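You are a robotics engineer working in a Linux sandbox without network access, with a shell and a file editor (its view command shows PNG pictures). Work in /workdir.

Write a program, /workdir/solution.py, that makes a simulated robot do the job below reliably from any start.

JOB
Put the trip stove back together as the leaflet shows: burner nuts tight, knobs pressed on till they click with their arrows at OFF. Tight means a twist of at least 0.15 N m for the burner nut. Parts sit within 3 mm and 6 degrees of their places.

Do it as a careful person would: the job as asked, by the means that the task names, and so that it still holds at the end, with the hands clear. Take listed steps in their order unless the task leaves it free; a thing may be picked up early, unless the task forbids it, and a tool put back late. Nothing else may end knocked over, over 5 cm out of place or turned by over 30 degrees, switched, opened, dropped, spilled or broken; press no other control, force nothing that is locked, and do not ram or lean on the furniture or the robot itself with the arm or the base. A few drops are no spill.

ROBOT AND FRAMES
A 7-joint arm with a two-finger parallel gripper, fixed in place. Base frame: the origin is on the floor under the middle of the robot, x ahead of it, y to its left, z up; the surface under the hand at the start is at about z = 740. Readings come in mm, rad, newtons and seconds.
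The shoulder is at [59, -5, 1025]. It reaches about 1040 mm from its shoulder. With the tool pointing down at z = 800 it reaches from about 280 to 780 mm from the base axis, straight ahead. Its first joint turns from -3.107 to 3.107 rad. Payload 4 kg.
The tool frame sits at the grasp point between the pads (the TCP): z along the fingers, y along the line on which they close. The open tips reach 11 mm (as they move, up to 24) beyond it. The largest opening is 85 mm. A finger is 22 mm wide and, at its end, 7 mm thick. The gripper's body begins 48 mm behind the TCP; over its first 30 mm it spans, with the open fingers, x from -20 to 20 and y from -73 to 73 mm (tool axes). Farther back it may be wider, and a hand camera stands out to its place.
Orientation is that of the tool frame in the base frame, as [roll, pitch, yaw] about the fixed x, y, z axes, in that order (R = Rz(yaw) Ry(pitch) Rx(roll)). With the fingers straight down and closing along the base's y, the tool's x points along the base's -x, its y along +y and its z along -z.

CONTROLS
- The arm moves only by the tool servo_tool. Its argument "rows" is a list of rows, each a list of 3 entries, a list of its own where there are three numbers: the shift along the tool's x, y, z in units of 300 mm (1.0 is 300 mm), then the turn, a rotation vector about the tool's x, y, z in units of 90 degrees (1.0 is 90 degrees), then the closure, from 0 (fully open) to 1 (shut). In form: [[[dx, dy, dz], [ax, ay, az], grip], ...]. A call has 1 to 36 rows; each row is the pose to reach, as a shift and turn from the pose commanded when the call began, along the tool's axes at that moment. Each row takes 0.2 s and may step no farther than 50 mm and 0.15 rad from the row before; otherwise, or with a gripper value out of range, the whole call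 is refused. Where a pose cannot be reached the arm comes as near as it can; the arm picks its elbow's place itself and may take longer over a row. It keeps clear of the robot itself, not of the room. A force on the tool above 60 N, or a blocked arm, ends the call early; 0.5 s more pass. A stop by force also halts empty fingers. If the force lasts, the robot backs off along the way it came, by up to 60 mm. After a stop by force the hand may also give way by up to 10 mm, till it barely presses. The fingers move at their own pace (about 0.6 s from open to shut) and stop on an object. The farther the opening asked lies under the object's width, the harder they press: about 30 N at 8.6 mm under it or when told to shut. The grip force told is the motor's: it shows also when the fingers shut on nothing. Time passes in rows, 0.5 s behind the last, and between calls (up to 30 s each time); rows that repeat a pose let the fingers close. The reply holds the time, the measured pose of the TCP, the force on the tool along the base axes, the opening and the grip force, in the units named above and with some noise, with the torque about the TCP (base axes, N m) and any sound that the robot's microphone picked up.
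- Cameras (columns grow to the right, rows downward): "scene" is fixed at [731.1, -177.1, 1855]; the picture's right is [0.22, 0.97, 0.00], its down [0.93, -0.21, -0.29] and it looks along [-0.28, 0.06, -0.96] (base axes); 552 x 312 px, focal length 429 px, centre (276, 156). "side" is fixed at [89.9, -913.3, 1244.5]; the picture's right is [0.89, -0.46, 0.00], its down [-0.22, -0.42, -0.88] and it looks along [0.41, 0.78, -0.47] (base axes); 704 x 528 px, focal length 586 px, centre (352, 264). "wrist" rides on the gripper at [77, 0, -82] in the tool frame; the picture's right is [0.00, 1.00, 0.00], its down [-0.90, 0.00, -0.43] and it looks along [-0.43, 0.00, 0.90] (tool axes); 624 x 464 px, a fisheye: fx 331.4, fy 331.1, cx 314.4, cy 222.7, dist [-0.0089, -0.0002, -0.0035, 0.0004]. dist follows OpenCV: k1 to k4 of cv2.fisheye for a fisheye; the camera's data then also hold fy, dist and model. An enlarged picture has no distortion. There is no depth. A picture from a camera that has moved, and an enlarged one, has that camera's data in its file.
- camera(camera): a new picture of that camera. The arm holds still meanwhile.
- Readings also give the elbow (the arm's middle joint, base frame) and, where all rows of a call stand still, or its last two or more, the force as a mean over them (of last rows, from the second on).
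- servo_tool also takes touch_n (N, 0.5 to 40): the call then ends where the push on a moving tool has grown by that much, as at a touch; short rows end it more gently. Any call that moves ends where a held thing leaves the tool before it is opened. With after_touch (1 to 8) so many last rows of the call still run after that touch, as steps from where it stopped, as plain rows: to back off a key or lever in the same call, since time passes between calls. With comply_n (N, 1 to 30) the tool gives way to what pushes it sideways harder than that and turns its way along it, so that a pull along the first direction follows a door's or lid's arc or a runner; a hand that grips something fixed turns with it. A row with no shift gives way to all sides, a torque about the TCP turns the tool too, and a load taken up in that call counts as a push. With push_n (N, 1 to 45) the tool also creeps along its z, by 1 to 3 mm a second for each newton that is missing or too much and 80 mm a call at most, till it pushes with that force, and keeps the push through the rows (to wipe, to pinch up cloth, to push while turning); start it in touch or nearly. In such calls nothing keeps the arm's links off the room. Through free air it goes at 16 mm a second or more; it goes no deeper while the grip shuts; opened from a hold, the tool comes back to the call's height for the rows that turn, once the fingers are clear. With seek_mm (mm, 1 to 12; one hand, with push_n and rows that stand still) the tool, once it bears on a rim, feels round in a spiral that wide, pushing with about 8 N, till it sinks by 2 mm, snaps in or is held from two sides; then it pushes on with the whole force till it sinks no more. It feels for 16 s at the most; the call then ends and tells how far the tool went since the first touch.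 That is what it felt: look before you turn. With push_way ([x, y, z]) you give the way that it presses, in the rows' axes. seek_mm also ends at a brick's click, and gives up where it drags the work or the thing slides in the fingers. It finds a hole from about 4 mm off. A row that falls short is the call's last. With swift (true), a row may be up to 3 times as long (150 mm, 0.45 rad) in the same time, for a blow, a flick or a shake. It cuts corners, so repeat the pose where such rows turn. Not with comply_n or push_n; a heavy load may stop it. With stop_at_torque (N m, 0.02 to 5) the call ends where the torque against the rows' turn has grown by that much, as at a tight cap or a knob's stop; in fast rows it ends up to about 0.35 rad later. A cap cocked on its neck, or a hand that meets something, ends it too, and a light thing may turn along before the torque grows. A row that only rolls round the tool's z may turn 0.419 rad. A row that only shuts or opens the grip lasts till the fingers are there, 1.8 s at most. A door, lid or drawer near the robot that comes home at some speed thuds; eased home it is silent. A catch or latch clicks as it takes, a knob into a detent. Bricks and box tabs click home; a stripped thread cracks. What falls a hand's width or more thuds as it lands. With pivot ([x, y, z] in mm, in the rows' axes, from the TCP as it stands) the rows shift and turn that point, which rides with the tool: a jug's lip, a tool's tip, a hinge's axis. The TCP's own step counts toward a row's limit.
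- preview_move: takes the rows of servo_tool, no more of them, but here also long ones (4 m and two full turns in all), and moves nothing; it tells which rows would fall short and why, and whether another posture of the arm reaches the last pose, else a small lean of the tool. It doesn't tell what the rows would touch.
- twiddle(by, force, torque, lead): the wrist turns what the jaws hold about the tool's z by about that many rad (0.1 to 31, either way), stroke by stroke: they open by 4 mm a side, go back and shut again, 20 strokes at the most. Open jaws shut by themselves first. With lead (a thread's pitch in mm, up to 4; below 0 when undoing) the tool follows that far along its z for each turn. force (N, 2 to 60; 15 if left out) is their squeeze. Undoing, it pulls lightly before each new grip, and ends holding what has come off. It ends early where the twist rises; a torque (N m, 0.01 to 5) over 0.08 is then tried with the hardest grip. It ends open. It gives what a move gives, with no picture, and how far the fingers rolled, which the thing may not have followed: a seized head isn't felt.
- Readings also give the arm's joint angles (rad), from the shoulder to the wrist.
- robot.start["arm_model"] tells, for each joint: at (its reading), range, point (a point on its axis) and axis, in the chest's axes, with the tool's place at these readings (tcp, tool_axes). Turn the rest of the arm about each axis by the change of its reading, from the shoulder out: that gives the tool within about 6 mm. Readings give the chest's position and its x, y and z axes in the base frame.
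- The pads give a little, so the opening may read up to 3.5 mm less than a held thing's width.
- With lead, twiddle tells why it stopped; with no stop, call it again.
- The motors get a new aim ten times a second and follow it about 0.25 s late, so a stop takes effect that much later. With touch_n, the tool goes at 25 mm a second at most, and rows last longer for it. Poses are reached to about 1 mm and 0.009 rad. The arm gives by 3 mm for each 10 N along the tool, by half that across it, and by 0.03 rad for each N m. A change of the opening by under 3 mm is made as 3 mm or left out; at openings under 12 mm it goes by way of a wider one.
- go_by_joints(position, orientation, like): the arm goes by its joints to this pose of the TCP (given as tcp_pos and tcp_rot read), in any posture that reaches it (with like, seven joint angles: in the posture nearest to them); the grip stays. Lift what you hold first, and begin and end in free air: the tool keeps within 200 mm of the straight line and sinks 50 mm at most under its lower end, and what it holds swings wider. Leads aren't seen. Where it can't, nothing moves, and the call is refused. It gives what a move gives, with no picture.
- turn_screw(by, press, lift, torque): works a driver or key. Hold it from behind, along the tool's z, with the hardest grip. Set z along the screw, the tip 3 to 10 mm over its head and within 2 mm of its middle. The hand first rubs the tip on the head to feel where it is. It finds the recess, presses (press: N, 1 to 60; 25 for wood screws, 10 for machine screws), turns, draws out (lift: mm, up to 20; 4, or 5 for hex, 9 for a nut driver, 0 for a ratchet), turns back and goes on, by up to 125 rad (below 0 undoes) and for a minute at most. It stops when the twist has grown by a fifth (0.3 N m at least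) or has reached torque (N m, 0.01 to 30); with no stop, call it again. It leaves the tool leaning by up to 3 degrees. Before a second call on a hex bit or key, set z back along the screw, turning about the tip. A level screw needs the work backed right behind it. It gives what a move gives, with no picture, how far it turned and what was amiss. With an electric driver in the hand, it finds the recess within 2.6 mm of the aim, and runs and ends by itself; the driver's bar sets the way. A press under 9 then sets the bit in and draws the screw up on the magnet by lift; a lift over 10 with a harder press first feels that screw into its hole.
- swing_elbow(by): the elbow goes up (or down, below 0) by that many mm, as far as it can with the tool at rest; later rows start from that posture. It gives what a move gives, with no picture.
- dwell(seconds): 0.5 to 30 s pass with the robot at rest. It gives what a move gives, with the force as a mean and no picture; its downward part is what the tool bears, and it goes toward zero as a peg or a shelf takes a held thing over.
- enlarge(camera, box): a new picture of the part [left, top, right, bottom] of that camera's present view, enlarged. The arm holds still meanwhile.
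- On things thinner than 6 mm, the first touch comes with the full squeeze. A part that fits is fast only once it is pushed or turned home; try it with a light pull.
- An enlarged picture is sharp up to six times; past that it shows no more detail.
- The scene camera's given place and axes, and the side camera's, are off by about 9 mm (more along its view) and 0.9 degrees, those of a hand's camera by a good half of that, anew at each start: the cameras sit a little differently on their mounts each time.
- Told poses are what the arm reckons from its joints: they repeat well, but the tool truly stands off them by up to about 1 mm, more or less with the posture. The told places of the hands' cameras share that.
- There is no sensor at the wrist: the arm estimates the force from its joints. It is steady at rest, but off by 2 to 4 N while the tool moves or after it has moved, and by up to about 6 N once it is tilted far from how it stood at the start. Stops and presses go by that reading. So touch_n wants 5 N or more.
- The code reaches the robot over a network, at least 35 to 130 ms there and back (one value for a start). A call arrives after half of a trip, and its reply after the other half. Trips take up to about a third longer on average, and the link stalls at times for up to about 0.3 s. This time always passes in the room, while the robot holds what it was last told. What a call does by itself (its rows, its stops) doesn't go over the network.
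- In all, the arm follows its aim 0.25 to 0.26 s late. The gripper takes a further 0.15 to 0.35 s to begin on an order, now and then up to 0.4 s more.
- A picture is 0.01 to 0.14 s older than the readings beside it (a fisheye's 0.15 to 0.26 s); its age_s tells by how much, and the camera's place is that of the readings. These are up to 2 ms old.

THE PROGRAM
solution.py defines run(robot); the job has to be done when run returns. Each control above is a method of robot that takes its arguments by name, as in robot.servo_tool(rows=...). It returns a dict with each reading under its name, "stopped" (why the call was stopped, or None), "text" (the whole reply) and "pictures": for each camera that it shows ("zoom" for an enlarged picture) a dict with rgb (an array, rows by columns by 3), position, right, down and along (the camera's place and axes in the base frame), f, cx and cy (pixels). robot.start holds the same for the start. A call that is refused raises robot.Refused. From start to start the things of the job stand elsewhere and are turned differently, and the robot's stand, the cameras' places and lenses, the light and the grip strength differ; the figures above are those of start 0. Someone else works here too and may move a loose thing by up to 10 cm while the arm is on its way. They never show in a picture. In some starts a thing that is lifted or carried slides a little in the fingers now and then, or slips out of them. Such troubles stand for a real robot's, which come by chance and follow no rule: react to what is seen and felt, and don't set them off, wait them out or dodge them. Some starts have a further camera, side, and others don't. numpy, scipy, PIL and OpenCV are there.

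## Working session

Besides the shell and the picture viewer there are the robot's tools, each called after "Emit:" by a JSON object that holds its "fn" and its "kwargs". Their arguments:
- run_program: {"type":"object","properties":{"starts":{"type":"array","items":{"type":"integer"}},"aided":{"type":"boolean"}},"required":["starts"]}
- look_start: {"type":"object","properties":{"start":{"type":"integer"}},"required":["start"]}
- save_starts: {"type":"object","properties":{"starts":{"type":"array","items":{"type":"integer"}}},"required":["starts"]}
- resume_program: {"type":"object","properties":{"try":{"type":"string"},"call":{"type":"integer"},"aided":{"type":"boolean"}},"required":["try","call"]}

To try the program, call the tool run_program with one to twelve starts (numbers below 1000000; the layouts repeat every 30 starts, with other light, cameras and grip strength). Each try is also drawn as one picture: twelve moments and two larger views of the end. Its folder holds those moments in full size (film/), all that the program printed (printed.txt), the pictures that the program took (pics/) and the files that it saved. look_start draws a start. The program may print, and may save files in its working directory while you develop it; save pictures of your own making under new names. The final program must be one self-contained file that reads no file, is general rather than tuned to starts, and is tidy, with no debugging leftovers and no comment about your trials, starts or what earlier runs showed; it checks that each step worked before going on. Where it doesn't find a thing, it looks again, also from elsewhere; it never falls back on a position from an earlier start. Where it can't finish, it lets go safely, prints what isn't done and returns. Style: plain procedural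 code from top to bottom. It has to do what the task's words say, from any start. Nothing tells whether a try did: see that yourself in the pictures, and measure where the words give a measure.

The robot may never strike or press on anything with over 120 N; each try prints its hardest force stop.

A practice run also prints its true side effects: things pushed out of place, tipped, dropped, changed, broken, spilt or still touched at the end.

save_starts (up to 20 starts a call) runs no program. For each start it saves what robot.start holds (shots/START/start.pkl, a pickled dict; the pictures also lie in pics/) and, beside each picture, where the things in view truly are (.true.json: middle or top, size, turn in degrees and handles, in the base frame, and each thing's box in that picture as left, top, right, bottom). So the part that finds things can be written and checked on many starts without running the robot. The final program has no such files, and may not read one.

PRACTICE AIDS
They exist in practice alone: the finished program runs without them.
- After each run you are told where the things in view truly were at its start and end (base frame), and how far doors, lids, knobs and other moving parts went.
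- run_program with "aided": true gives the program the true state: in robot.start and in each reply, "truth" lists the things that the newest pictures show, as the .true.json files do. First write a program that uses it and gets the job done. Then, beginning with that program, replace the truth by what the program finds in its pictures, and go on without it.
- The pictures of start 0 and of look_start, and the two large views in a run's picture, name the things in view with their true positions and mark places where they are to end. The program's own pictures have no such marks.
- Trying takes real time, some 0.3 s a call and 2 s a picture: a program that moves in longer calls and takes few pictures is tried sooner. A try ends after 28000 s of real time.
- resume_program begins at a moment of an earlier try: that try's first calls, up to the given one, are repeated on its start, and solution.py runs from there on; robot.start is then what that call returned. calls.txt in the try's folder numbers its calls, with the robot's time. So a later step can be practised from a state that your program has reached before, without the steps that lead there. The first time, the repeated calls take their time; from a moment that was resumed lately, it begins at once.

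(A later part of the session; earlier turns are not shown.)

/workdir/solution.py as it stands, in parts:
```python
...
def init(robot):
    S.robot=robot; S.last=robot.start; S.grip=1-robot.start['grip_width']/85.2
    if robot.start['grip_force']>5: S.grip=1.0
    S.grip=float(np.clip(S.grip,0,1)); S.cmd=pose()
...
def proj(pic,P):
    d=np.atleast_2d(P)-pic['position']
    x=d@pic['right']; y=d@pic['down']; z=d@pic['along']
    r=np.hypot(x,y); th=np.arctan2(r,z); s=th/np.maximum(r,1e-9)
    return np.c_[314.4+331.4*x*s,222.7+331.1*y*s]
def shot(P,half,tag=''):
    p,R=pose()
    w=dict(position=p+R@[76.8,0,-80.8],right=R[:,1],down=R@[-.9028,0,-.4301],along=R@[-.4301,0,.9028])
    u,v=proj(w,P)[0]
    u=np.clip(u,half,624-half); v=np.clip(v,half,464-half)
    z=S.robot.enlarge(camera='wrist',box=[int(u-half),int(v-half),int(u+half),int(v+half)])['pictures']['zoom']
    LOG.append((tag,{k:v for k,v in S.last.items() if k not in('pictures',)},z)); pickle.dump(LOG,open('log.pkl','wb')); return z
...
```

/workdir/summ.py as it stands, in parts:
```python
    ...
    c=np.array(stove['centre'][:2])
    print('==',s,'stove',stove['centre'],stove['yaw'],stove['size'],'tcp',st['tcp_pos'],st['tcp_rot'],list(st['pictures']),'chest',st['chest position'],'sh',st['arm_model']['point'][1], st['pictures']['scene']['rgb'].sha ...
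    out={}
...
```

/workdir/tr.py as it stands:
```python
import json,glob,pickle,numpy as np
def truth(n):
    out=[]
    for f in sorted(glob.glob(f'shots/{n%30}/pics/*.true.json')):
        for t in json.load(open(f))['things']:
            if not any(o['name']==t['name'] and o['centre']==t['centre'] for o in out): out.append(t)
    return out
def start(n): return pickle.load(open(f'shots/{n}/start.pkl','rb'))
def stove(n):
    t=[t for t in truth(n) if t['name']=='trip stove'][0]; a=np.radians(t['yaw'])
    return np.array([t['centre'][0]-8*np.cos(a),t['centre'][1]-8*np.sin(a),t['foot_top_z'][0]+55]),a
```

```bash
mkdir -p /workdir/src && cd /workdir/src && cat > 01_head.py <<'EOF'
"""Puts the two-burner trip stove back together, step by step as its leaflet shows.

Lengths are in mm and angles in rad. A pose is a pair (position, 3x3 axes) in the base frame.
The stove's frame has its origin in the middle of the white top, x to the right and y to the back.
A part's frame has its origin in the middle of its foot and z up; its x runs along a bar or a
screen, and against the arrow of a knob.
"""
from types import SimpleNamespace

import cv2
import numpy as np
from scipy.optimize import least_squares
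from scipy.spatial.transform import Rotation

UP = np.array([0.0, 0.0, 1.0])
FLIP = np.diag([1.0, -1.0, -1.0])

# The robot.
FULL_OPENING = 85.2
WRIST_LENGTH = 309.5
WRIST_RANGE = (258.0, 722.0)
HEADING_RANGE = 2.55
HOME_JOINTS = [0.0, 0.3, 0.0, 1.6, 0.0, 1.2, 0.0]

# The stove.
TABLE_Z = 740.0
STOVE_HEIGHT = 55.0
POSTS = [(-95, 15), (95, 15)]
STUD_TIP = 49.0
STEMS = [(-95, -90), (95, -90)]
SOCKETS = [(x, y) for x in (-140, -50, 50, 140) for y in (-55, 85)]
BAR_PLACES = [(x, 15, np.pi / 2) for x in (-140, -50, 50, 140)]
SCREEN_PLACES = [(-200.5, 10.4, np.pi / 2), (-98, 112.4, 0), (98, 112.4, 0), (200.5, 10.4, np.pi / 2)]

# The parts. half: half length and half width; width: what the jaws read on it; tips: how high over
# its foot the fingertips hold it; seat: its foot over the stove's top; circles: radius and height of
# the edges that are seen from above; rack: its foot over the table.
PAN, BRASS, COPPER, PLATE, NUT = "drip pan", "brass ring", "copper ring", "burner plate", "burner nut"
KNOB, BAR, SCREEN = "knob", "grate bar", "windscreen"
KINDS = {
    PAN: dict(half=(52, 52), height=16, width=32, tips=6, seat=0, circles=[(52, 10.3), (15.5, 16), (9.4, 16)]),
    BRASS: dict(half=(27, 27), height=8, width=54, tips=1.5, seat=16, circles=[(26.6, 8), (9.3, 8)]),
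    COPPER: dict(half=(21, 21), height=8, width=41.2, tips=1.5, seat=24, circles=[(20.7, 8), (9.3, 8)]),
    PLATE: dict(half=(29, 29), height=8, width=56.8, tips=1.5, seat=32, circles=[(28.8, 8), (4.3, 8)]),
    NUT: dict(half=(12, 12), height=10.5, width=23.5, tips=2, seat=40, circles=[(11.5, 10.5), (3.4, 10.5)]),
    KNOB: dict(half=(17, 17), height=24.5, width=34, tips=3, seat=1.5, circles=[(17, 11.5)]),
    BAR: dict(half=(78, 5), height=63, width=10, tips=48, seat=0, rack=8),
    SCREEN: dict(half=(90, 3), height=108, width=5.5, tips=83, seat=0, rack=8),
}

# What the program knows at the moment: the last reading, the pose and grip last asked for, the
# camera's correction, the stove's pose, the loose parts in sight and the parts that are mounted.
S = SimpleNamespace()


class GiveUp(Exception):
    """A step that cannot be finished."""


def about_z(angle):
    return Rotation.from_rotvec(angle * UP).as_matrix()


def wrap(angle):
    return (angle + np.pi) % (2 * np.pi) - np.pi


def yaw_of(axes):
    return np.arctan2(axes[1, 0] - axes[0, 1], axes[0, 0] + axes[1, 1])


def on_stove(x, y, z=0.0):
    return S.stove[0] + S.stove[1] @ np.array([x, y, z], float)


def back_heading():
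    return yaw_of(S.stove[1]) + np.pi / 2
EOF
cat > 02_arm.py <<'EOF'


# ---------------------------------------------------------------- the arm

def tool_pose():
    return np.array(S.now["tcp_pos"], float), Rotation.from_euler("xyz", S.now["tcp_rot"]).as_matrix()


def attitude(heading, lean=0.0):
    """Fingers down, the camera towards heading, the wrist leaning over the camera by lean."""
    return about_z(heading) @ Rotation.from_rotvec([0, lean, 0]).as_matrix() @ FLIP


def tip_length(opening):
    return np.interp(opening, [0, 17, 30.5, 42.5, 55, 68.5, 85.2], [23.6, 24, 23.4, 22.1, 19.6, 16.6, 10.7])


def bearing(point):
    return np.arctan2(point[1] - S.shoulder[1], point[0] - S.shoulder[0])


def wrist_of(pose):
    return pose[0] - WRIST_LENGTH * pose[1][:, 2]


def reach_fault(pose):
    """How far, roughly in mm, a pose lies outside of what the arm reaches with ease."""
    wrist = wrist_of(pose)
    span = wrist - S.shoulder
    roll = abs(wrap(yaw_of(pose[1] @ FLIP) - bearing(wrist)))
    distance = np.linalg.norm(span)
    return max(0, WRIST_RANGE[0] - distance, distance - WRIST_RANGE[1], 170 - np.hypot(*span[:2]),
               200 * (roll - HEADING_RANGE))


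def between(start, end, step=42.0):
    """Poses from start to end. The hand turns the way that its last joint has room for."""
    first, last = yaw_of(start[1] @ FLIP), yaw_of(end[1] @ FLIP)
    tilts = [Rotation.from_matrix(about_z(-h) @ pose[1] @ FLIP).as_rotvec() for h, pose in ((first, start), (last, end))]
    turn = wrap(last - first)
    if abs(turn) > 0.6:
        bearings = bearing(wrist_of(start)), bearing(wrist_of(end))
        roll = S.now["joint angles"][6] if start is S.aim else 0.0
        turn = bearings[1] + wrap(last - bearings[1]) - (bearings[0] + roll + wrap(first - bearings[0] - roll))
    angle = np.hypot(turn, np.linalg.norm(tilts[1] - tilts[0]))
    count = int(max(1, np.ceil(np.linalg.norm(end[0] - start[0]) / step), np.ceil(angle / 0.135)))
    return [(start[0] + t * (end[0] - start[0]),
             about_z(first + t * turn) @ Rotation.from_rotvec(tilts[0] + t * (tilts[1] - tilts[0])).as_matrix() @ FLIP)
            for t in np.arange(1, count + 1) / count]


def follow(poses, **options):
    """Sends the poses as rows. True if the tool got to the last one."""
    for first in range(0, len(poses), 36):
        batch = poses[first:first + 36]
        origin, axes = S.aim
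        rows = [[list((p - origin) @ axes / 300), list(Rotation.from_matrix(axes.T @ a).as_rotvec() / (np.pi / 2)),
                 S.closure] for p, a in batch]
        S.now = S.robot.servo_tool(rows=rows, **options)
        here = tool_pose()
        missed = np.linalg.norm(here[0] - batch[-1][0]) > 6 or np.trace(here[1].T @ batch[-1][1]) < 2.997
        if S.now["stopped"] or missed or "push_n" in options:
            S.aim = here
            return False
        S.aim = batch[-1]
    return True


def move(position, axes=None, step=42.0, **options):
    return follow(between(S.aim, (np.array(position, float), S.aim[1] if axes is None else axes), step), **options)


def rise(height, **options):
    return move(S.aim[0] + height * UP, **options)


def settle(position, axes):
    """Moves to a pose and takes out what is left of the sideways error."""
    arrived = move(position, axes)
    for _ in range(3):
        error = position - tool_pose()[0]
        if not arrived or np.hypot(*error[:2]) < 0.4:
            break
        arrived = move(S.aim[0] + 0.7 * error)
    return arrived


def jaws(opening):
    S.closure = float(np.clip(1 - opening / FULL_OPENING, 0, 1))
    follow([S.aim])


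def force_up():
    return S.now["ft_force"][2]


def go_home(heading):
    """Brings the arm into its elbow-up posture, high over the table."""
    rise(max(0.0, 1090 - S.aim[0][2]))
    position = about_z(heading) @ [370, 0, 1100] + S.shoulder * [1, 1, 0]
    axes = attitude(heading, -0.25)
    try:
        S.now = S.robot.go_by_joints(position=list(position), like=[heading] + HOME_JOINTS[1:],
                                     orientation=list(Rotation.from_matrix(axes).as_euler("xyz")))
        S.aim = tool_pose()
    except S.robot.Refused:
        move(position, axes)
EOF
cat > 03_see.py <<'EOF'


# ---------------------------------------------------------------- pictures

def told_camera(picture):
    axes = np.column_stack([picture["right"], picture["down"], picture["along"]])
    return np.array(picture["position"], float), Rotation.from_matrix(axes).as_matrix()


def corrected(camera, fix):
    return camera[0] + camera[1] @ fix[:3], camera[1] @ Rotation.from_rotvec(fix[3:]).as_matrix()


def camera_at(pose):
    return pose[0] + pose[1] @ S.mount[0], pose[1] @ S.mount[1]


def project(view, points, camera=None):
    """Array columns and rows at which points appear in a view."""
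    eye, axes = camera or corrected(view["camera"], S.fix)
    x, y, z = np.moveaxis((points - eye) @ axes, -1, 0)
    if "dist" in view:
        radius = np.maximum(np.hypot(x, y), 1e-9)
        angle = np.arctan2(radius, z)
        scale = angle * np.polyval([*view["dist"][::-1], 1], angle ** 2) / radius
    else:
        scale = 1 / np.maximum(z, 1e-3)
    return np.stack([view["cx"] + view["f"] * x * scale, view["cy"] + view.get("fy", view["f"]) * y * scale], -1) - 0.5


def look(at=None, radius=0.0):
    """A picture of the hand's camera: all of it, or enlarged round a point."""
    if at is None:
        S.now = S.robot.camera(camera="wrist")
        view = dict(S.now["pictures"]["wrist"])
    else:
        camera = corrected(camera_at(tool_pose()), S.fix)
        size = np.array(S.lens["rgb"].shape[1::-1])
        half = np.clip(S.lens["f"] * radius / np.linalg.norm(at - camera[0]), 55, size[1] / 2 - 1)
        middle = np.clip(project(S.lens, at, camera), half, size - half)
        S.now = S.robot.enlarge(camera="wrist", box=[int(v) for v in (*(middle - half), *(middle + half))])
        view = dict(S.now["pictures"]["zoom"])
    view.update(camera=told_camera(view), tool=tool_pose(), opening=S.now["grip_width"],
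                image=cv2.GaussianBlur(view["rgb"].astype(np.float32), (0, 0), 0.7 if at is None else 1.2))
    return view


def sample(view, pixels):
    pixels = pixels.astype(np.float32)
    return cv2.remap(view["image"], pixels[..., 0], pixels[..., 1], cv2.INTER_LINEAR, borderMode=cv2.BORDER_REPLICATE)


def behind_hand(view, points):
    position, axes = view["tool"]
    eye = (corrected(view["camera"], S.fix)[0] - position) @ axes
    sight = (points - position) @ axes - eye
    half, tip = view["opening"] / 2, tip_length(view["opening"])
    hidden = np.zeros(points.shape[:-1], bool)
    for x, end in ((21, tip - 36), (12, tip + 2), (4, tip + 2), (-4, tip + 2), (-12, tip + 2)):
        share = (x - eye[0]) / np.minimum(sight[..., 0], -1e-6)
        y, z = abs(eye[1] + share * sight[..., 1]), eye[2] + share * sight[..., 2]
        outer = np.interp(tip - z, [0, 18, 36, 60], [half + 10, half + 13, half + 24, 85])
        hidden |= (share < 1) & (z < end) & (y < outer) & ((y > half - 1.5) | (z < -42))
    return hidden


def behind_stove(eye, points):
    origin, axes = S.stove
    eye, points = (eye - origin) @ axes, (points - origin) @ axes
    crossing = points + (eye - points) * (points[..., 2] / (points[..., 2] - eye[2]))[..., None]
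    return (points[..., 2] < -8) & (abs(crossing[..., 0]) < 212) & (abs(crossing[..., 1]) < 127)


def in_sight(view, points):
    eye, axes = corrected(view["camera"], S.fix)
    pixels = project(view, points)
    sight = points - eye
    seen = (pixels > 3).all(-1) & (pixels < np.array(view["rgb"].shape[1::-1]) - 4).all(-1)
    seen &= (sight @ axes[:, 2] > 0.55 * np.linalg.norm(sight, axis=-1)) & ~behind_hand(view, points)
    return seen if S.stove is None else seen & ~behind_stove(eye, points)


def plan_view(view, middle, half, cell):
    """A view redrawn on a level square: its points, their colours and which of them are in sight."""
    steps = np.arange(-int(half / cell), int(half / cell) + 1) * cell
    points = middle + np.stack([*np.meshgrid(steps, steps), np.zeros((len(steps),) * 2)], -1)
    return points, sample(view, project(view, points)), in_sight(view, points)


# ---------------------------------------------------------------- outlines
# An outline is an array of rows: a point on an edge, the level outward normal there, and a flag for
# an edge at a foot, which shows only on the side that faces the camera.

def circle(radius, z, foot=False, middle=(0, 0)):
    angles = np.linspace(0, 2 * np.pi, int(np.clip(4 * radius, 20, 96)), endpoint=False)
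    x, y = np.cos(angles), np.sin(angles)
    return np.column_stack([middle[0] + radius * x, middle[1] + radius * y, 0 * x + z, x, y, 0 * x, 0 * x + foot])


def polygon(corners, z, spacing):
    """The corners go round anticlockwise."""
    rows = []
    for a, b in zip(np.array(corners, float), np.roll(corners, -1, 0)):
        length = np.linalg.norm(b - a)
        for share in np.linspace(0, 1, max(6, int(length / spacing)) + 4)[2:-2]:
            rows.append([*(a + share * (b - a)), z, (b[1] - a[1]) / length, (a[0] - b[0]) / length, 0, 0])
    return np.array(rows)


def rectangle(half_x, half_y, z, spacing):
    return polygon([(-half_x, -half_y), (half_x, -half_y), (half_x, half_y), (-half_x, half_y)], z, spacing)


STOVE_OUTLINE = rectangle(208, 123, -1.8, 6)


def edge_field(channels, seen, weak):
    """Unit complex numbers at twice the direction of each edge, faded out where it is weaker than weak."""
    slopes = cv2.Sobel(channels, cv2.CV_32F, 1, 0) / 8 + 1j * cv2.Sobel(channels, cv2.CV_32F, 0, 1) / 8
    field = np.atleast_3d(slopes ** 2).mean(-1)
    return field / (abs(field) + weak ** 2) * cv2.erode(seen.astype(np.uint8), np.ones((3, 3)))


def votes(field, outline, yaw, cell):
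    """For each cell, the share of the outline that lies on edges if its middle is put there."""
    points = (outline[:, :3] @ about_z(yaw).T)[:, :2] / cell
    size = int(abs(points).max()) + 2
    kernel = np.zeros((2 * size + 1,) * 2, np.complex64)
    columns, rows = np.rint(points + size).astype(int).T
    np.add.at(kernel, (rows, columns), ((outline[:, 3] + 1j * outline[:, 4]) * np.exp(1j * yaw)) ** 2 / len(outline))
    return sum(cv2.filter2D(part(field).astype(np.float32), -1, np.ascontiguousarray(part(kernel)),
                            borderType=cv2.BORDER_CONSTANT) for part in (np.real, np.imag))


def find_edges(view, outline, pose, reach):
    """Looks across an outline for the nearest clear edges, up to reach mm away.

    Gives the outline's points in sight, the pixels of their edges, the way across each in pixels per mm,
    and the contrast there."""
    points, normals = pose[0] + outline[:, :3] @ pose[1].T, outline[:, 3:6] @ pose[1].T
    eye = corrected(view["camera"], S.fix)[0]
    sight = (eye - points) / np.linalg.norm(eye - points, axis=1)[:, None]
    seen = in_sight(view, points) & ((outline[:, 6] == 0) | ((sight * normals).sum(1) > 0.05))
    if not seen.any():
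        return outline[:0, :3], np.zeros((0, 2)), np.zeros((0, 2)), np.zeros(0)
    points, normals = points[seen], normals[seen]
    pixels = project(view, points)
    along = project(view, points + np.cross(pose[1][:, 2], normals) * 0.1) - pixels
    along /= np.linalg.norm(along, axis=1)[:, None]
    scale = view["f"] / ((points - eye) @ corrected(view["camera"], S.fix)[1][:, 2] if "dist" not in view
                         else np.linalg.norm(points - eye, axis=1))
    across = along[:, ::-1] * [-1, 1]
    count = int(2 * reach * scale.mean()) + 4
    steps = np.arange(-count, count + 1) * 0.5
    profile = sum(sample(view, (pixels + shift * along)[:, None] + steps[:, None] * across[:, None])
                  for shift in (-1.5, 0, 1.5)) / 3
    slope = np.linalg.norm(profile[:, 2:] - profile[:, :-2], axis=-1)
    peak = (slope[:, 1:-1] >= slope[:, 2:]) & (slope[:, 1:-1] >= slope[:, :-2])
    best = (slope[:, 1:-1] * peak * np.exp(-(steps[2:-2] / steps[-1]) ** 2)).argmax(1) + 1
    index = np.arange(len(best))
    before, at, after = (slope[index, best + k] for k in (-1, 0, 1))
    offset = steps[best + 1] + 0.5 * np.clip(0.5 * (before - after) / np.minimum(before - 2 * at + after, -1e-6), -1, 1)
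    contrast = at * peak[index, best - 1] / (profile[index, best + 1].mean(-1) + 30)
    return outline[seen, :3], pixels + offset[:, None] * across, across / scale[:, None], contrast


def misfit(view, edges, pose, camera=None):
    points, pixels, across, _ = edges
    return ((project(view, pose[0] + points @ pose[1].T, camera) - pixels) * across).sum(1)


def clear_edges(view, outline, pose, reach):
    edges = find_edges(view, outline, pose, reach)
    return [values[edges[3] > 0.04] for values in edges]


def shifted(pose, change):
    return pose[0] + pose[1] @ change[:3], pose[1] @ Rotation.from_rotvec(change[3:]).as_matrix()


def fit(view, outline, pose, slack, reaches):
    """Moves a pose till the outline lies on the view's edges. slack: how far it may well be off, in
    its own axes (three shifts, three turns); 0 holds a value fast."""
    slack, amounts = np.array(slack, float), np.zeros(6)
    camera = corrected(view["camera"], S.fix)
    for reach in reaches:
        edges = clear_edges(view, outline, shifted(pose, amounts * slack), reach)
        if len(edges[0]) < 8:
            break
        amounts = least_squares(
            lambda v: np.r_[misfit(view, edges, shifted(pose, v * slack), camera), 0.3 * v],
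            amounts, loss="cauchy", f_scale=max(0.2, reach / 4), max_nfev=12).x
    return shifted(pose, amounts * slack)


def support(view, outline, pose, tolerance=0.5):
    """The share of an outline that is in sight, and the share of that which lies on edges."""
    edges = find_edges(view, outline, pose, 1.5 * tolerance)
    if len(edges[0]) < 8:
        return 0.0, 0.0
    on_edge = (abs(misfit(view, edges, pose)) < tolerance) & (edges[3] > 0.04)
    return len(on_edge) / (len(outline) - outline[:, 6].sum() / 2), on_edge.mean()
EOF
cat > 04_stove.py <<'EOF'


# ---------------------------------------------------------------- finding the stove

def spot_stove(view):
    """The pose of the white rectangle that faces the robot, or None."""
    middle = view["tool"][0] * [1, 1, 0] + (TABLE_Z + STOVE_HEIGHT) * UP
    points, colours, seen = plan_view(view, middle, 640, 4.0)
    field = edge_field(cv2.GaussianBlur(np.log(colours[..., 2] + 20), (0, 0), 1.2), seen, 0.05)
    whiteness = cv2.blur(colours[..., 2] / (colours[..., 0] + 10) * seen, (40, 40)) / (cv2.blur(seen * 1.0, (40, 40)) + 1e-3)
    best = (-1.0, None)
    for yaw in bearing(middle) - np.pi / 2 + np.arange(-1.3, 1.3, 0.04):
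        score = votes(field, STOVE_OUTLINE, yaw, 4.0) * whiteness
        cell = np.unravel_index(score.argmax(), score.shape)
        if score[cell] > best[0]:
            best = score[cell], (points[cell], about_z(yaw))
    pose = fit(view, STOVE_OUTLINE, best[1], (20, 20, 10, 0.02, 0.02, 0.05), (12, 6, 3))
    share, good = support(view, STOVE_OUTLINE, pose, 2.0)
    return (pose[0], about_z(yaw_of(pose[1]))) if share > 0.45 and good > 0.7 else None


def find_stove():
    S.stove = None
    for heading in (0.25, -0.3, 0.8, -0.85, 1.35):
        go_home(heading)
        S.stove = spot_stove(look())
        if S.stove is not None:
            return
    raise GiveUp("the stove was not found")


def calibrate():
    """Fits the stove's pose and the true place of the hand's camera to views of the white top."""
    views = []
    for x, y, z, turn, lean in ((0, -60, 280, 0, -0.23), (-115, 0, 135, 1.57, 0), (0, -20, 110, 0, 0.3),
                                (115, 0, 135, -1.57, 0), (0, 0, 110, 0, -0.42)):
        move(on_stove(x, y, z), attitude(back_heading() + turn, lean))
        follow([S.aim])
        views.append(look())
    solve_calibration(views)


def solve_calibration(views):
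    rough = S.stove
    slack = np.array([6, 6, 6, 0.01, 0.01, 0.01, 20, 20, 20, 0.05])

    def unpack(amounts):
        values = amounts * slack
        return values[:6], shifted(rough, np.r_[values[6:9], 0, 0, values[9]])

    def errors(amounts, found):
        fix, stove = unpack(amounts)
        return np.concatenate([misfit(view, edges, stove, corrected(view["camera"], fix))
                               for view, edges in zip(views, found)] + [0.3 * amounts])

    seen = [fit(view, STOVE_OUTLINE, rough, (10, 10, 10, 0.02, 0.02, 0.02), (16, 8, 3)) for view in views]
    amounts = np.zeros(10)
    for reach in (3.0, 2.0, 1.5):
        found = [clear_edges(view, STOVE_OUTLINE, pose, reach) for view, pose in zip(views, seen)]
        amounts = least_squares(errors, amounts, args=(found,), loss="soft_l1" if reach > 2 else "cauchy", f_scale=0.4).x
        S.fix, S.stove = unpack(amounts)
        seen = [S.stove] * len(views)
    return np.mean([support(view, STOVE_OUTLINE, S.stove, 1.0)[1] for view in views])


def viewpoint(point, distance):
    """A reachable pose from which the camera looks down on a point as steeply as it can."""
    heading = bearing(point)
    poses = []
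    for slant in (0, 0.12, -0.12, 0.25, -0.25, 0.37, 0.5, 0.62):
        axes = attitude(heading, -0.23 - slant)
        eye = point + about_z(heading) @ [-distance * np.sin(slant), 0, distance * np.cos(slant)]
        poses.append((eye - axes @ S.mount[0], axes))
    return min(poses, key=reach_fault)


def begin(robot):
    S.robot, S.now, S.lens = robot, robot.start, robot.start["pictures"]["wrist"]
    S.aim = tool_pose()
    S.closure = 0.0
    S.shoulder = np.array(S.now["chest position"]) + np.array(S.now["arm_model"]["point"][1]) @ np.array(S.now["chest axes"])
    eye, axes = told_camera(S.lens)
    S.mount = (eye - S.aim[0]) @ S.aim[1], S.aim[1].T @ axes
    S.fix, S.stove, S.loose, S.mounted = np.zeros(6), None, [], []
EOF
cat > dev.py <<'EOF'


# ================= development only
import pickle, time
DEVLOG = []
_look = look
def look(at=None, radius=0.0):
    import inspect
    view = _look(at, radius)
    rec = {k: v for k, v in view.items() if k not in ("image", "rgb")}
    rec.update(png=cv2.imencode(".png", view["rgb"], [cv2.IMWRITE_PNG_COMPRESSION, 1])[1], tag=inspect.stack(0)[1].function, t=S.now["t"], zoom=at is not None, at=at,
               truth=S.now.get("truth"), joints=S.now["joint angles"],
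               state={k: v for k, v in vars(S).items() if k not in ("robot", "now", "lens")})
    with open("log.pkl", "ab") as f:
        pickle.dump(rec, f)
    return view
def say(*a):
    print("[%6.1f]" % S.now["t"], *a)
np.set_printoptions(precision=2, suppress=True, linewidth=200)
EOF
cat > t1.py <<'EOF'
def run(robot):
    begin(robot); t0=time.time()
    find_stove(); say('stove',S.stove[0],np.degrees(yaw_of(S.stove[1])),S.mount[0],S.shoulder)
    calibrate(); say('cal',S.stove[0],np.degrees(yaw_of(S.stove[1])),S.fix[:3],np.degrees(S.fix[3:]))
    for x,y in POSTS:
        move(on_stove(x,y,100),attitude(back_heading())); look(on_stove(x,y,20),110)
    for x,y,z,d in ((345,40,60,260),(340,-140,15,260),(30,-190,-55,330),(-400,-140,-55,350),(-400,140,-55,350)):
        pose=viewpoint(on_stove(x,y,z),d); ok=move(*pose); say('view',ok,reach_fault(pose),S.now['tcp_pos'],S.now['joint angles']); look()
    say('wall',time.time()-t0, time.strftime('%H:%M:%S',time.gmtime(t0)))
EOF
cd .. && cat src/0*.py src/dev.py src/t1.py > solution.py && cat > off.py <<'EOF'
import glob,pickle,cv2,numpy as np,types,sys
def load(extra=''):
    m=types.ModuleType('sol'); exec(compile(''.join(open(f).read() for f in sorted(glob.glob('/workdir/src/0*.py')))+extra,'sol','exec'),m.__dict__); return m
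def prep(m,view,zoom=False):
    view['image']=cv2.GaussianBlur(view['rgb'].astype(np.float32),(0,0),1.2 if zoom else .7); return view
def log(run,m=None):
    out=[]
    with open(glob.glob(f'/workdir/runs/{run}*')[0]+'/log.pkl','rb') as f:
        while True:
            try: r=pickle.load(f)
            except EOFError: break
            r['rgb']=cv2.imdecode(r.pop('png'),1); out.append(prep(m,r,r['zoom']))
    return out
def restore(m,v):
    for k,x in v['state'].items(): setattr(m.S,k,x)
np.set_printoptions(precision=2,suppress=True,linewidth=200)
EOF
python3 - <<'EOF'
from off import *
import tr,time
m=load()
for n in range(30):
    s=tr.start(n); m.begin(types.SimpleNamespace(start=s))
    v=dict(s['pictures']['wrist']); v.update(camera=m.told_camera(v),tool=m.tool_pose(),opening=85.2); prep(m,v)
    t=time.time(); p=m.spot_stove(v); c,a=tr.stove(n)
    print(n,m.S.mount[0],m.S.shoulder,None if p is None else (p[0]-c,round(np.degrees(m.wrap(m.yaw_of(p[1])-a)),1)),'share',m.support(v,m.STOVE_OUTLINE,(c,m.about_z(a)),5)[0].__round__(2),round(time.time()-t,2))
EOF
```

```text
0 [ 76.7   -0.12 -80.8 ] [  59.3   -5.4 1024.9] (array([ 4.65,  1.71, -3.28]), np.float64(0.6)) share 0.84 0.71
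1 [ 76.5   -0.28 -80.8 ] [  60.1    -5.41 1024.8 ] (array([-2.53, -6.11, -3.66]), np.float64(-1.0)) share 0.94 0.67
2 [ 78.6   -0.09 -80.1 ] [  64.8    -2.57 1024.9 ] (array([-6.8 ,  4.96, -1.08]), np.float64(0.2)) share 0.95 0.67
3 [ 77.1   -0.04 -80.5 ] [  59.7    -5.41 1024.8 ] (array([-5.11,  0.34, -1.87]), np.float64(0.6)) share 0.8 0.63
4 [ 77.4    0.26 -81.3 ] [  56.2   -3.7 1024.9] None share 0.83 0.66
5 [ 74.8   -0.18 -76.5 ] [  60.7    -5.21 1024.9 ] (array([  7.04, -11.76, -15.89]), np.float64(-0.1)) share 1.0 0.65
6 [ 77.1    0.01 -80.8 ] [  56.8    -4.51 1025.  ] (array([ 5.82,  8.86, -5.6 ]), np.float64(0.2)) share 0.94 0.66
7 [ 76.9   -0.21 -80.8 ] [  62.     -5.01 1024.9 ] (array([-1.32, -2.97,  8.59]), np.float64(0.1)) share 0.79 0.66
8 [ 76.82  -0.09 -80.88] [  64.3     2.99 1024.8 ] (array([ 2.37, -0.97, -3.41]), np.float64(-0.1)) share 1.0 0.67
9 [ 77.     0.15 -81.  ] [  60.5    -5.51 1024.7 ] (array([2.  , 4.06, 0.05]), np.float64(0.6)) share 0.79 0.7
10 [ 76.7   0.4 -80.8] [  64.7    -2.07 1024.8 ] (array([-0.14,  4.65, -2.89]), np.float64(0.4)) share 0.98 0.69
11 [ 77.1    0.08 -80.7 ] [  59.7    -5.51 1025.  ] (array([-2.67, -0.66,  9.2 ]), np.float64(-0.3)) share 1.0 0.66
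12 [ 76.84  -0.19 -80.75] [  64.5    3.1 1024.8] (array([-0.02,  1.74,  1.15]), np.float64(-0.4)) share 0.91 0.7
13 [ 76.94  -0.37 -80.65] [  57.9    -4.91 1024.7 ] (array([-0.51, -2.61,  3.93]), np.float64(-0.0)) share 0.61 0.77
14 [ 76.5   -0.17 -80.5 ] [  57.6    -4.71 1025.  ] (array([-3.32, -1.44, -2.94]), np.float64(-0.3)) share 0.93 0.81
15 [ 77.1   -0.08 -80.5 ] [  60.2    -5.48 1024.7 ] (array([-2.05,  1.02,  8.13]), np.float64(0.0)) share 0.98 0.74
16 [ 76.6    0.29 -80.6 ] [  61.5    -5.41 1024.8 ] (array([ 2.57,  0.3 , -2.67]), np.float64(0.1)) share 1.0 0.77
17 [ 77.24  -0.17 -80.45] [  64.8     2.69 1024.7 ] (array([ -1.24,  -0.62, -12.66]), np.float64(-0.7)) share 0.92 0.81
18 [ 77.4    0.39 -80.8 ] [  62.9    -4.71 1024.9 ] (array([-5.93, 59.28, 22.06]), np.float64(0.1)) share 0.54 0.78
19 [ 76.9    0.28 -80.7 ] [  57.2    -4.51 1024.8 ] (array([-8.46, -0.17,  5.01]), np.float64(0.5)) share 0.75 0.8
20 [ 77.1   -0.19 -80.7 ] [  58.1    -5.01 1024.7 ] (array([9.23, 1.15, 0.12]), np.float64(0.0)) share 0.93 0.79
21 [ 77.06  -0.29 -80.55] [  63.     -4.57 1024.9 ] (array([ 2.22,  3.74, 10.99]), np.float64(0.3)) share 0.94 0.79
22 [ 76.7  -0.3 -81.1] [  65.2    -0.97 1024.9 ] None share 0.41 0.8
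23 [ 77.1    0.17 -80.7 ] [  65.     -1.97 1024.6 ] (array([3.03, 6.9 , 2.55]), np.float64(0.2)) share 0.83 0.82
24 [ 77.4   -0.18 -80.8 ] [  63.3    -4.31 1024.9 ] (array([ 1.05,  8.55, -0.81]), np.float64(0.5)) share 0.76 0.78
25 [ 77.22  -0.08 -80.58] [  60.     -5.41 1024.9 ] (array([-2.03,  6.66,  1.2 ]), np.float64(-0.2)) share 0.96 0.79
26 [ 77.04  -0.37 -80.65] [  56.5    -4.11 1024.9 ] (array([ 4.2 , -4.2 ,  0.17]), np.float64(0.9)) share 1.0 0.81
27 [ 76.8    0.31 -80.6 ] [  58.4    -5.21 1024.7 ] (array([ 4.1 ,  1.94, -4.65]), np.float64(0.1)) share 0.93 0.85
28 [ 77.2    0.11 -80.9 ] [  64.2   -3.4 1024.7] (array([-7.2 , -4.21,  5.52]), np.float64(-0.1)) share 0.95 0.81
29 [ 76.82  -0.18 -80.88] [  64.3    3.1 1024.7] (array([-0.64,  2.5 , -3.93]), np.float64(0.5)) share 1.0 0.8
```

```bash
cd /workdir && python3 - <<'EOF'
from off import *
import tr,time
m=load(); ims=[]
for n in (4,18,22,5):
    s=tr.start(n); m.begin(types.SimpleNamespace(start=s))
    v=dict(s['pictures']['wrist']); v.update(camera=m.told_camera(v),tool=m.tool_pose(),opening=85.2); prep(m,v)
    c,a=tr.stove(n); pose=(c,m.about_z(a))
    p=m.fit(v,m.STOVE_OUTLINE,pose,(20,20,10,.02,.02,.05),(12,6,3)); print(n,p[0]-c,m.support(v,m.STOVE_OUTLINE,p,2.),m.S.mount, v['f'],v['rgb'].shape)
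    im=v['rgb'].copy()
    for e in m.clear_edges(v,m.STOVE_OUTLINE,p,3)[1]: cv2.circle(im,(int(e[0]),int(e[1])),1,(255,0,0),-1)
    pts,col,seen=m.plan_view(v,c,460,2); col=(col*(.4+.6*seen[...,None])).astype(np.uint8)[::-1]
    ims.append(np.vstack([im,cv2.resize(col,(624,624))]))
cv2.imwrite('v/a.png',np.hstack(ims)[...,::-1])
EOF
```

```text
4 [ -2.95  -3.32 -13.09] (np.float64(0.8409090909090909), np.float64(0.9243243243243243)) (array([ 77.4 ,   0.26, -81.3 ]), array([[-0.  , -0.9 , -0.43],
       [ 1.  , -0.  ,  0.  ],
       [-0.  , -0.43,  0.9 ]])) 331.4 (464, 624, 3)
18 [-0.08  4.49  0.82] (np.float64(0.5363636363636364), np.float64(0.864406779661017)) (array([ 77.4 ,   0.39, -80.8 ]), array([[-0.  , -0.9 , -0.43],
       [ 1.  , -0.  , -0.  ],
       [ 0.  , -0.43,  0.9 ]])) 331.4 (464, 624, 3)
22 [-6.01  1.38 -1.85] (np.float64(0.43636363636363634), np.float64(0.90625)) (array([ 76.7,  -0.3, -81.1]), array([[-0.  , -0.9 , -0.43],
       [ 1.  ,  0.  , -0.  ],
       [ 0.  , -0.43,  0.9 ]])) 331.4 (464, 624, 3)
5 [ 8.71 -0.67 -0.23] (np.float64(1.0), np.float64(0.7)) (array([ 74.8 ,  -0.18, -76.5 ]), array([[ 0.  , -0.9 , -0.43],
       [ 1.  ,  0.  ,  0.  ],
       [-0.  , -0.43,  0.9 ]])) 331.4 (464, 624, 3)
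```

View /workdir/v/a.png

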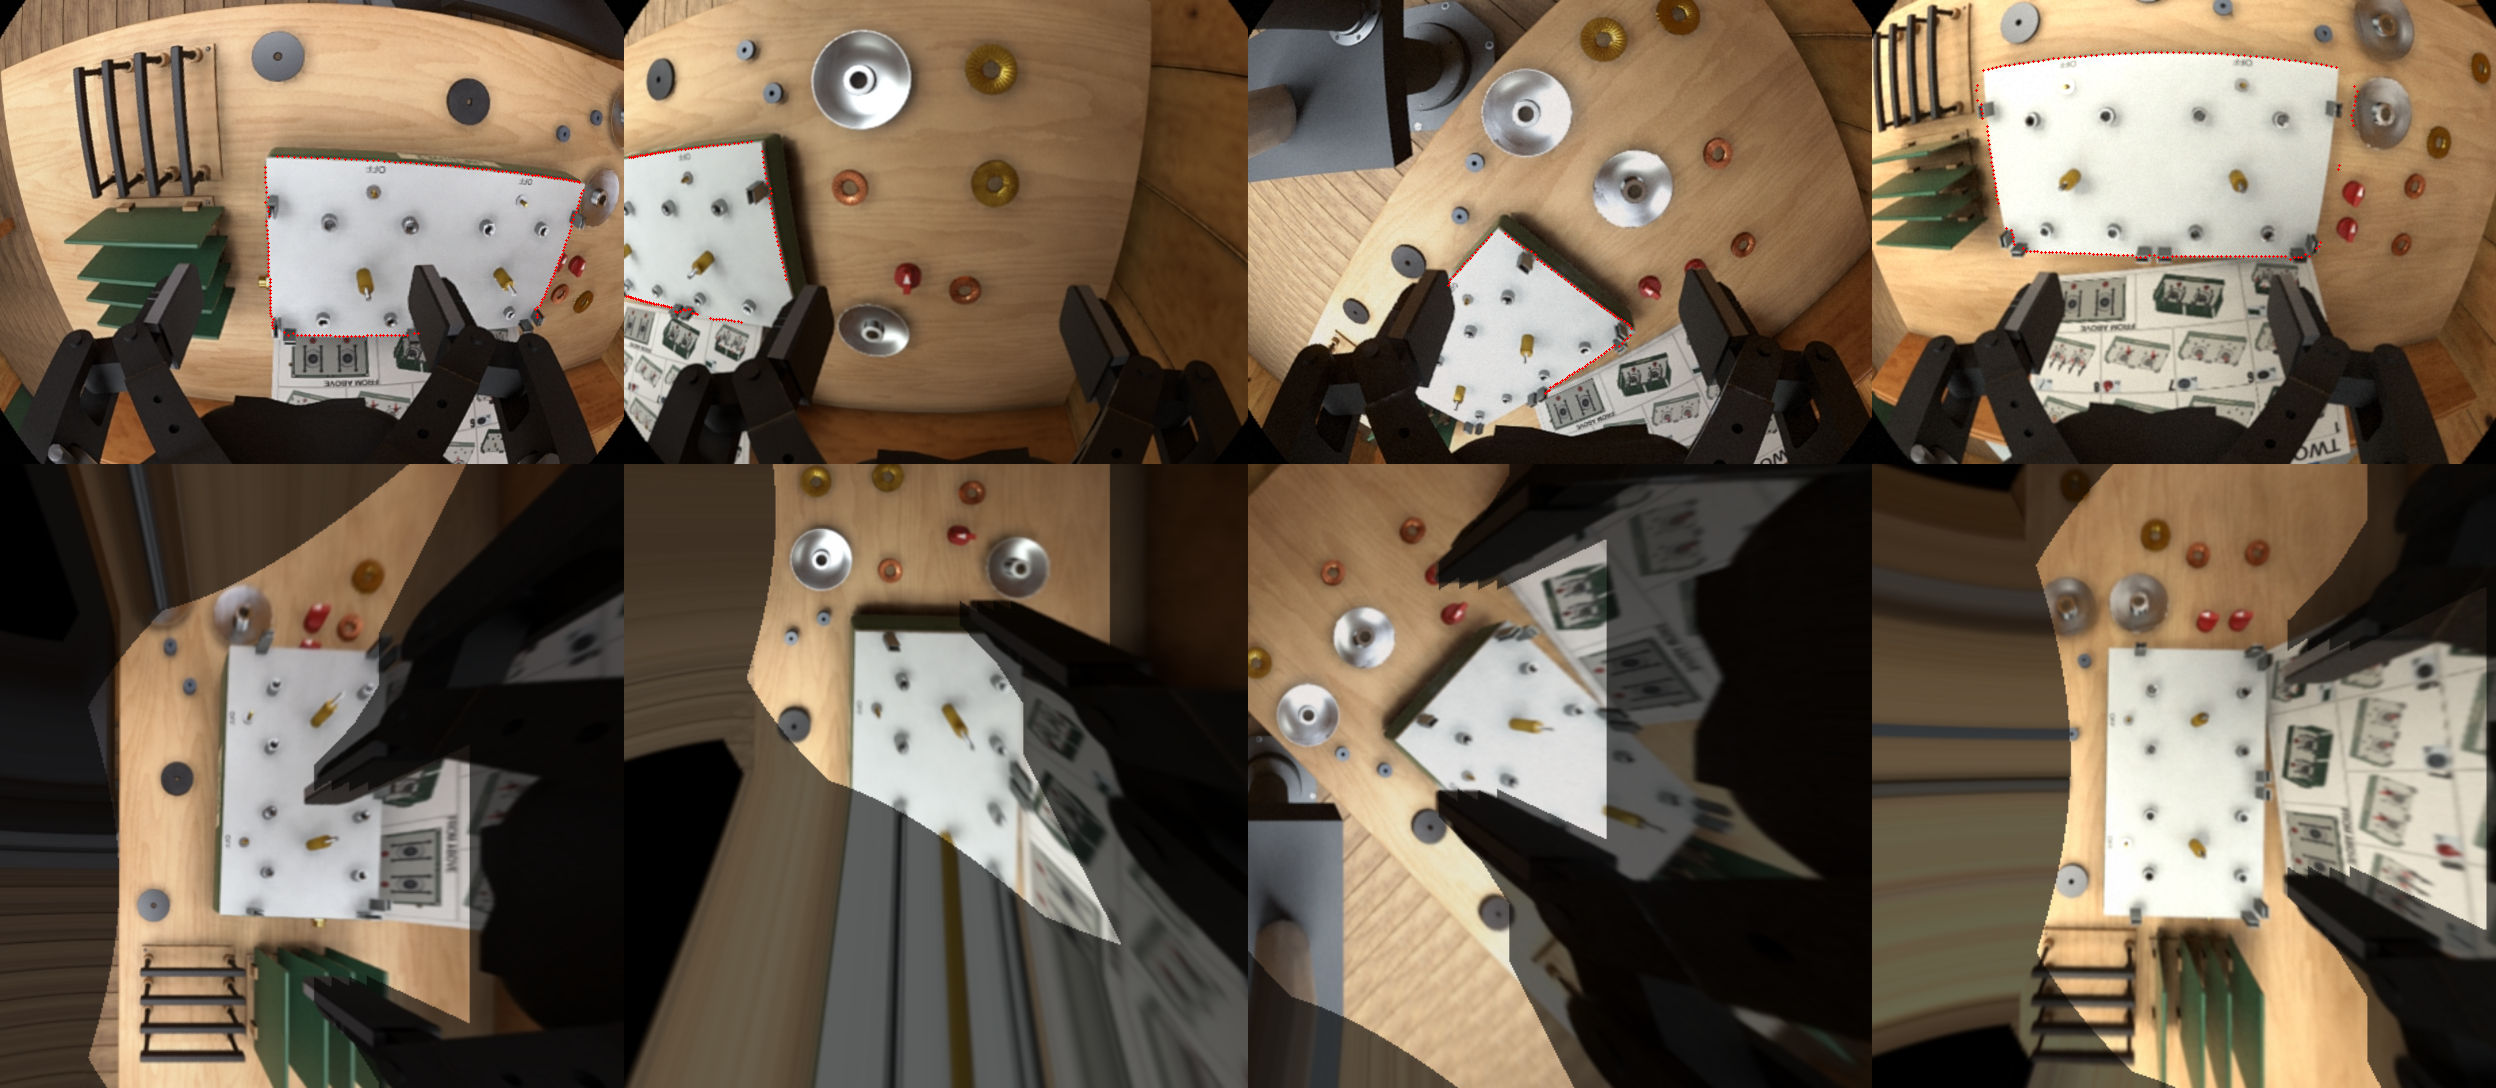

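```bash
cd /workdir/src && python3 - <<'EOF'
import re
s=open('03_see.py').read()
s=s.replace('''    for x, end in ((21, tip - 36), (12, tip + 2), (4, tip + 2), (-4, tip + 2), (-12, tip + 2)):
''','''    for x in (21, 16, 12, 8, 4, 0, -4, -8, -12):
''').replace('''        hidden |= (share < 1) & (z < end) & (y < outer) & ((y > half - 1.5) | (z < -42))''',
'''        hidden |= (share < 1) & (z < (tip + 2 if x <= 12 else tip - 36)) & (y < outer) & ((y > half - 1.5) | (z < -42))''')
s=s.replace('''# An outline is an array of rows: a point on an edge, the level outward normal there, and a flag for
# an edge at a foot, which shows only on the side that faces the camera.

def circle(radius, z, foot=False, middle=(0, 0)):''','''# An outline is an array of rows: a point on an edge, the level outward normal there, and the sort of
# edge: any, one at a foot (seen only on the side that faces the camera), or one that is white inside.
ANY, FOOT, WHITE = 0, 1, 2


def circle(radius, z, sort=ANY):''').replace('''[middle[0] + radius * x, middle[1] + radius * y, 0 * x + z, x, y, 0 * x, 0 * x + foot]''','''[radius * x, radius * y, 0 * x + z, x, y, 0 * x, 0 * x + sort]''')
s=s.replace('def polygon(corners, z, spacing):','def polygon(corners, z, spacing, sort=ANY):').replace('(a[0] - b[0]) / length, 0, 0])','(a[0] - b[0]) / length, 0, sort])')
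s=s.replace('''def rectangle(half_x, half_y, z, spacing):
    return polygon([(-half_x, -half_y), (half_x, -half_y), (half_x, half_y), (-half_x, half_y)], z, spacing)''','''def rectangle(x, y, z, spacing, sort=ANY):
    return polygon([(-x, -y), (x, -y), (x, y), (-x, y)], z, spacing, sort)''').replace('rectangle(208, 123, -1.8, 6)','rectangle(208, 123, -1.8, 6, WHITE)')
a=s.index('def edge_field'); b=s.index('def misfit')
s=s[:a]+'''def edge_field(channels, seen, weak, power):
    """Unit complex numbers that point across the edges, faded out where these are weaker than weak.

    With power 1 they point to the darker side; power 2 doubles the angle, so that the side does not count."""
    slopes = -(cv2.Sobel(channels, cv2.CV_32F, 1, 0) + 1j * cv2.Sobel(channels, cv2.CV_32F, 0, 1)) / 8
    field = np.atleast_3d(slopes ** power).mean(-1)
    return field / (abs(field) + weak ** power) * cv2.erode(seen.astype(np.uint8), np.ones((3, 3)))


def votes(field, outline, yaw, cell, power):
    """For each cell, the share of the outline that lies on edges if its middle is put there."""
    points = (outline[:, :3] @ about_z(yaw).T)[:, :2] / cell
    size = int(abs(points).max()) + 2
    kernel = np.zeros((2 * size + 1,) * 2, np.complex64)
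    columns, rows = np.rint(points + size).astype(int).T
    np.add.at(kernel, (rows, columns), ((outline[:, 3] + 1j * outline[:, 4]) * np.exp(1j * yaw)) ** power / len(outline))
    return sum(cv2.filter2D(part(field).astype(np.float32), -1, np.ascontiguousarray(part(kernel)),
                            borderType=cv2.BORDER_CONSTANT) for part in (np.real, np.imag))


def find_edges(view, outline, pose, reach):
    """Looks across an outline for the nearest clear edges, up to reach mm away.

    Gives the outline's points in sight, the pixels of their edges, the way across each in mm per pixel,
    and the contrast there."""
    points, normals = pose[0] + outline[:, :3] @ pose[1].T, outline[:, 3:6] @ pose[1].T
    eye, axes = corrected(view["camera"], S.fix)
    distance = np.linalg.norm(eye - points, axis=1)
    seen = in_sight(view, points) & ((outline[:, 6] != FOOT) | (((eye - points) * normals).sum(1) > 0.05 * distance))
    if not seen.any():
        return outline[:0, :3], np.zeros((0, 2)), np.zeros((0, 2)), np.zeros(0)
    points, normals = points[seen], normals[seen]
    scale = view["f"] / (distance[seen] if "dist" in view else (points - eye) @ axes[:, 2])
    pixels = project(view, points)
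    along = project(view, points + np.cross(pose[1][:, 2], normals) * 0.1) - pixels
    along /= np.linalg.norm(along, axis=1)[:, None]
    across = along[:, ::-1] * [-1, 1]
    count = int(2 * reach * scale.mean()) + 4
    steps = np.arange(-count, count + 1) * 0.5
    profile = sum(sample(view, (pixels + shift * along)[:, None] + steps[:, None] * across[:, None])
                  for shift in (-1.5, 0, 1.5)) / 3
    change = profile[:, :-2] - profile[:, 2:]
    slope = np.where(outline[seen, 6:] == WHITE, 1.7 * change[..., 2].clip(0), np.linalg.norm(change, axis=-1))
    peak = (slope[:, 1:-1] >= slope[:, 2:]) & (slope[:, 1:-1] >= slope[:, :-2])
    best = (slope[:, 1:-1] * peak * np.exp(-(steps[2:-2] / steps[-1]) ** 2)).argmax(1) + 1
    index = np.arange(len(best))
    before, at, after = (slope[index, best + k] for k in (-1, 0, 1))
    offset = steps[best + 1] + 0.5 * np.clip(0.5 * (before - after) / np.minimum(before - 2 * at + after, -1e-6), -1, 1)
    contrast = at * peak[index, best - 1] / (profile[index, best + 1].mean(-1) + 30)
    return outline[seen, :3], pixels + offset[:, None] * across, across / scale[:, None], contrast


'''+s[b:]
s=s.replace('outline[:, 6].sum() / 2','(outline[:, 6] == FOOT).sum() / 2')
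s=s.replace('''amounts, loss="cauchy", f_scale=max(0.2, reach / 4), max_nfev=12).x''','''amounts, loss="cauchy", f_scale=max(0.2, reach / 3), max_nfev=20).x''')
open('03_see.py','w').write(s)
s=open('04_stove.py').read()
s=s.replace('seen, 0.05)','seen, 0.04, 1)').replace('yaw, 4.0) *','yaw, 4.0, 1) *').replace('(0, 0), 1.2)','(0, 0), 1.6)').replace('(12, 6, 3))\n    share','(20, 12, 6, 3))\n    share')
s=s.replace('''    S.shoulder = np.array(S.now["chest position"]) + np.array(S.now["arm_model"]["point"][1]) @ np.array(S.now["chest axes"])
''','''    first, second = S.now["arm_model"]["point"][:2]
    S.shoulder = S.now["chest position"] + np.array([first[0], first[1], second[2]]) @ S.now["chest axes"]
''')
open('04_stove.py','w').write(s)
EOF
cd .. && cat src/0*.py src/dev.py src/t1.py > solution.py && python3 - <<'EOF'
from off import *
import tr,time
m=load()
for n in range(30):
    s=tr.start(n); m.begin(types.SimpleNamespace(start=s))
    v=dict(s['pictures']['wrist']); v.update(camera=m.told_camera(v),tool=m.tool_pose(),opening=85.2); prep(m,v)
    t=time.time(); p=m.spot_stove(v); c,a=tr.stove(n)
    print(n,None if p is None else (p[0]-c,float(round(np.degrees(m.wrap(m.yaw_of(p[1])-a)),1))),'share',m.support(v,m.STOVE_OUTLINE,(c,m.about_z(a)),5)[0].__round__(2),round(time.time()-t,2))
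EOF
```

```text
0 (array([ 4.63,  1.51, -3.18]), 0.7) share 0.84 0.84
1 (array([-2.52, -6.04, -3.77]), -1.0) share 0.94 0.76
2 (array([-6.84,  4.91, -1.06]), 0.2) share 0.95 0.74
3 (array([-5.05,  0.25, -2.18]), 0.6) share 0.8 0.76
4 (array([ -3.  ,  -3.48, -12.86]), -0.1) share 0.83 0.81
5 (array([  6.99, -11.7 , -15.83]), -0.1) share 1.0 0.87
6 (array([ 5.74,  8.83, -5.45]), 0.2) share 0.93 0.87
7 (array([-1.3 , -2.94,  8.92]), 0.1) share 0.79 0.85
8 (array([ 2.34, -1.03, -3.38]), -0.1) share 1.0 0.78
9 (array([ 0.77, -5.5 , -7.66]), 0.3) share 0.79 0.72
10 (array([-0.1 ,  4.52, -2.81]), 0.4) share 0.97 0.72
11 (array([-2.76, -0.8 ,  9.26]), -0.3) share 1.0 0.82
12 (array([0.17, 1.76, 1.06]), -0.4) share 0.89 0.82
13 (array([-0.34, -1.99,  3.84]), -0.1) share 0.61 0.87
14 (array([-3.37, -1.47, -2.95]), -0.3) share 0.93 0.85
15 (array([-2.04,  0.97,  8.16]), 0.0) share 0.98 0.77
16 (array([ 2.51,  0.17, -2.53]), 0.1) share 1.0 0.71
17 (array([ -1.3 ,  -0.66, -12.52]), -0.7) share 0.92 0.78
18 (array([ 0.11,  0.45, -1.41]), -0.1) share 0.54 0.85
19 (array([-8.37, -0.02,  4.59]), 0.5) share 0.74 1.01
20 (array([9.21, 1.12, 0.09]), 0.1) share 0.93 0.8
21 (array([ 2.11,  3.75, 11.02]), 0.3) share 0.93 0.8
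22 None share 0.41 0.73
23 (array([3.16, 6.94, 2.12]), 0.2) share 0.82 0.71
24 (array([ 1.  ,  8.61, -0.69]), 0.5) share 0.76 0.79
25 (array([-2.07,  6.48,  1.16]), -0.2) share 0.95 0.82
26 (array([ 4.1 , -4.14,  0.17]), 0.9) share 1.0 0.83
27 (array([ 4.04,  2.02, -4.62]), 0.1) share 0.93 0.8
28 (array([-7.18, -4.3 ,  5.62]), -0.1) share 0.95 0.81
29 (array([-0.67,  2.36, -3.88]), 0.5) share 1.0 0.74
```

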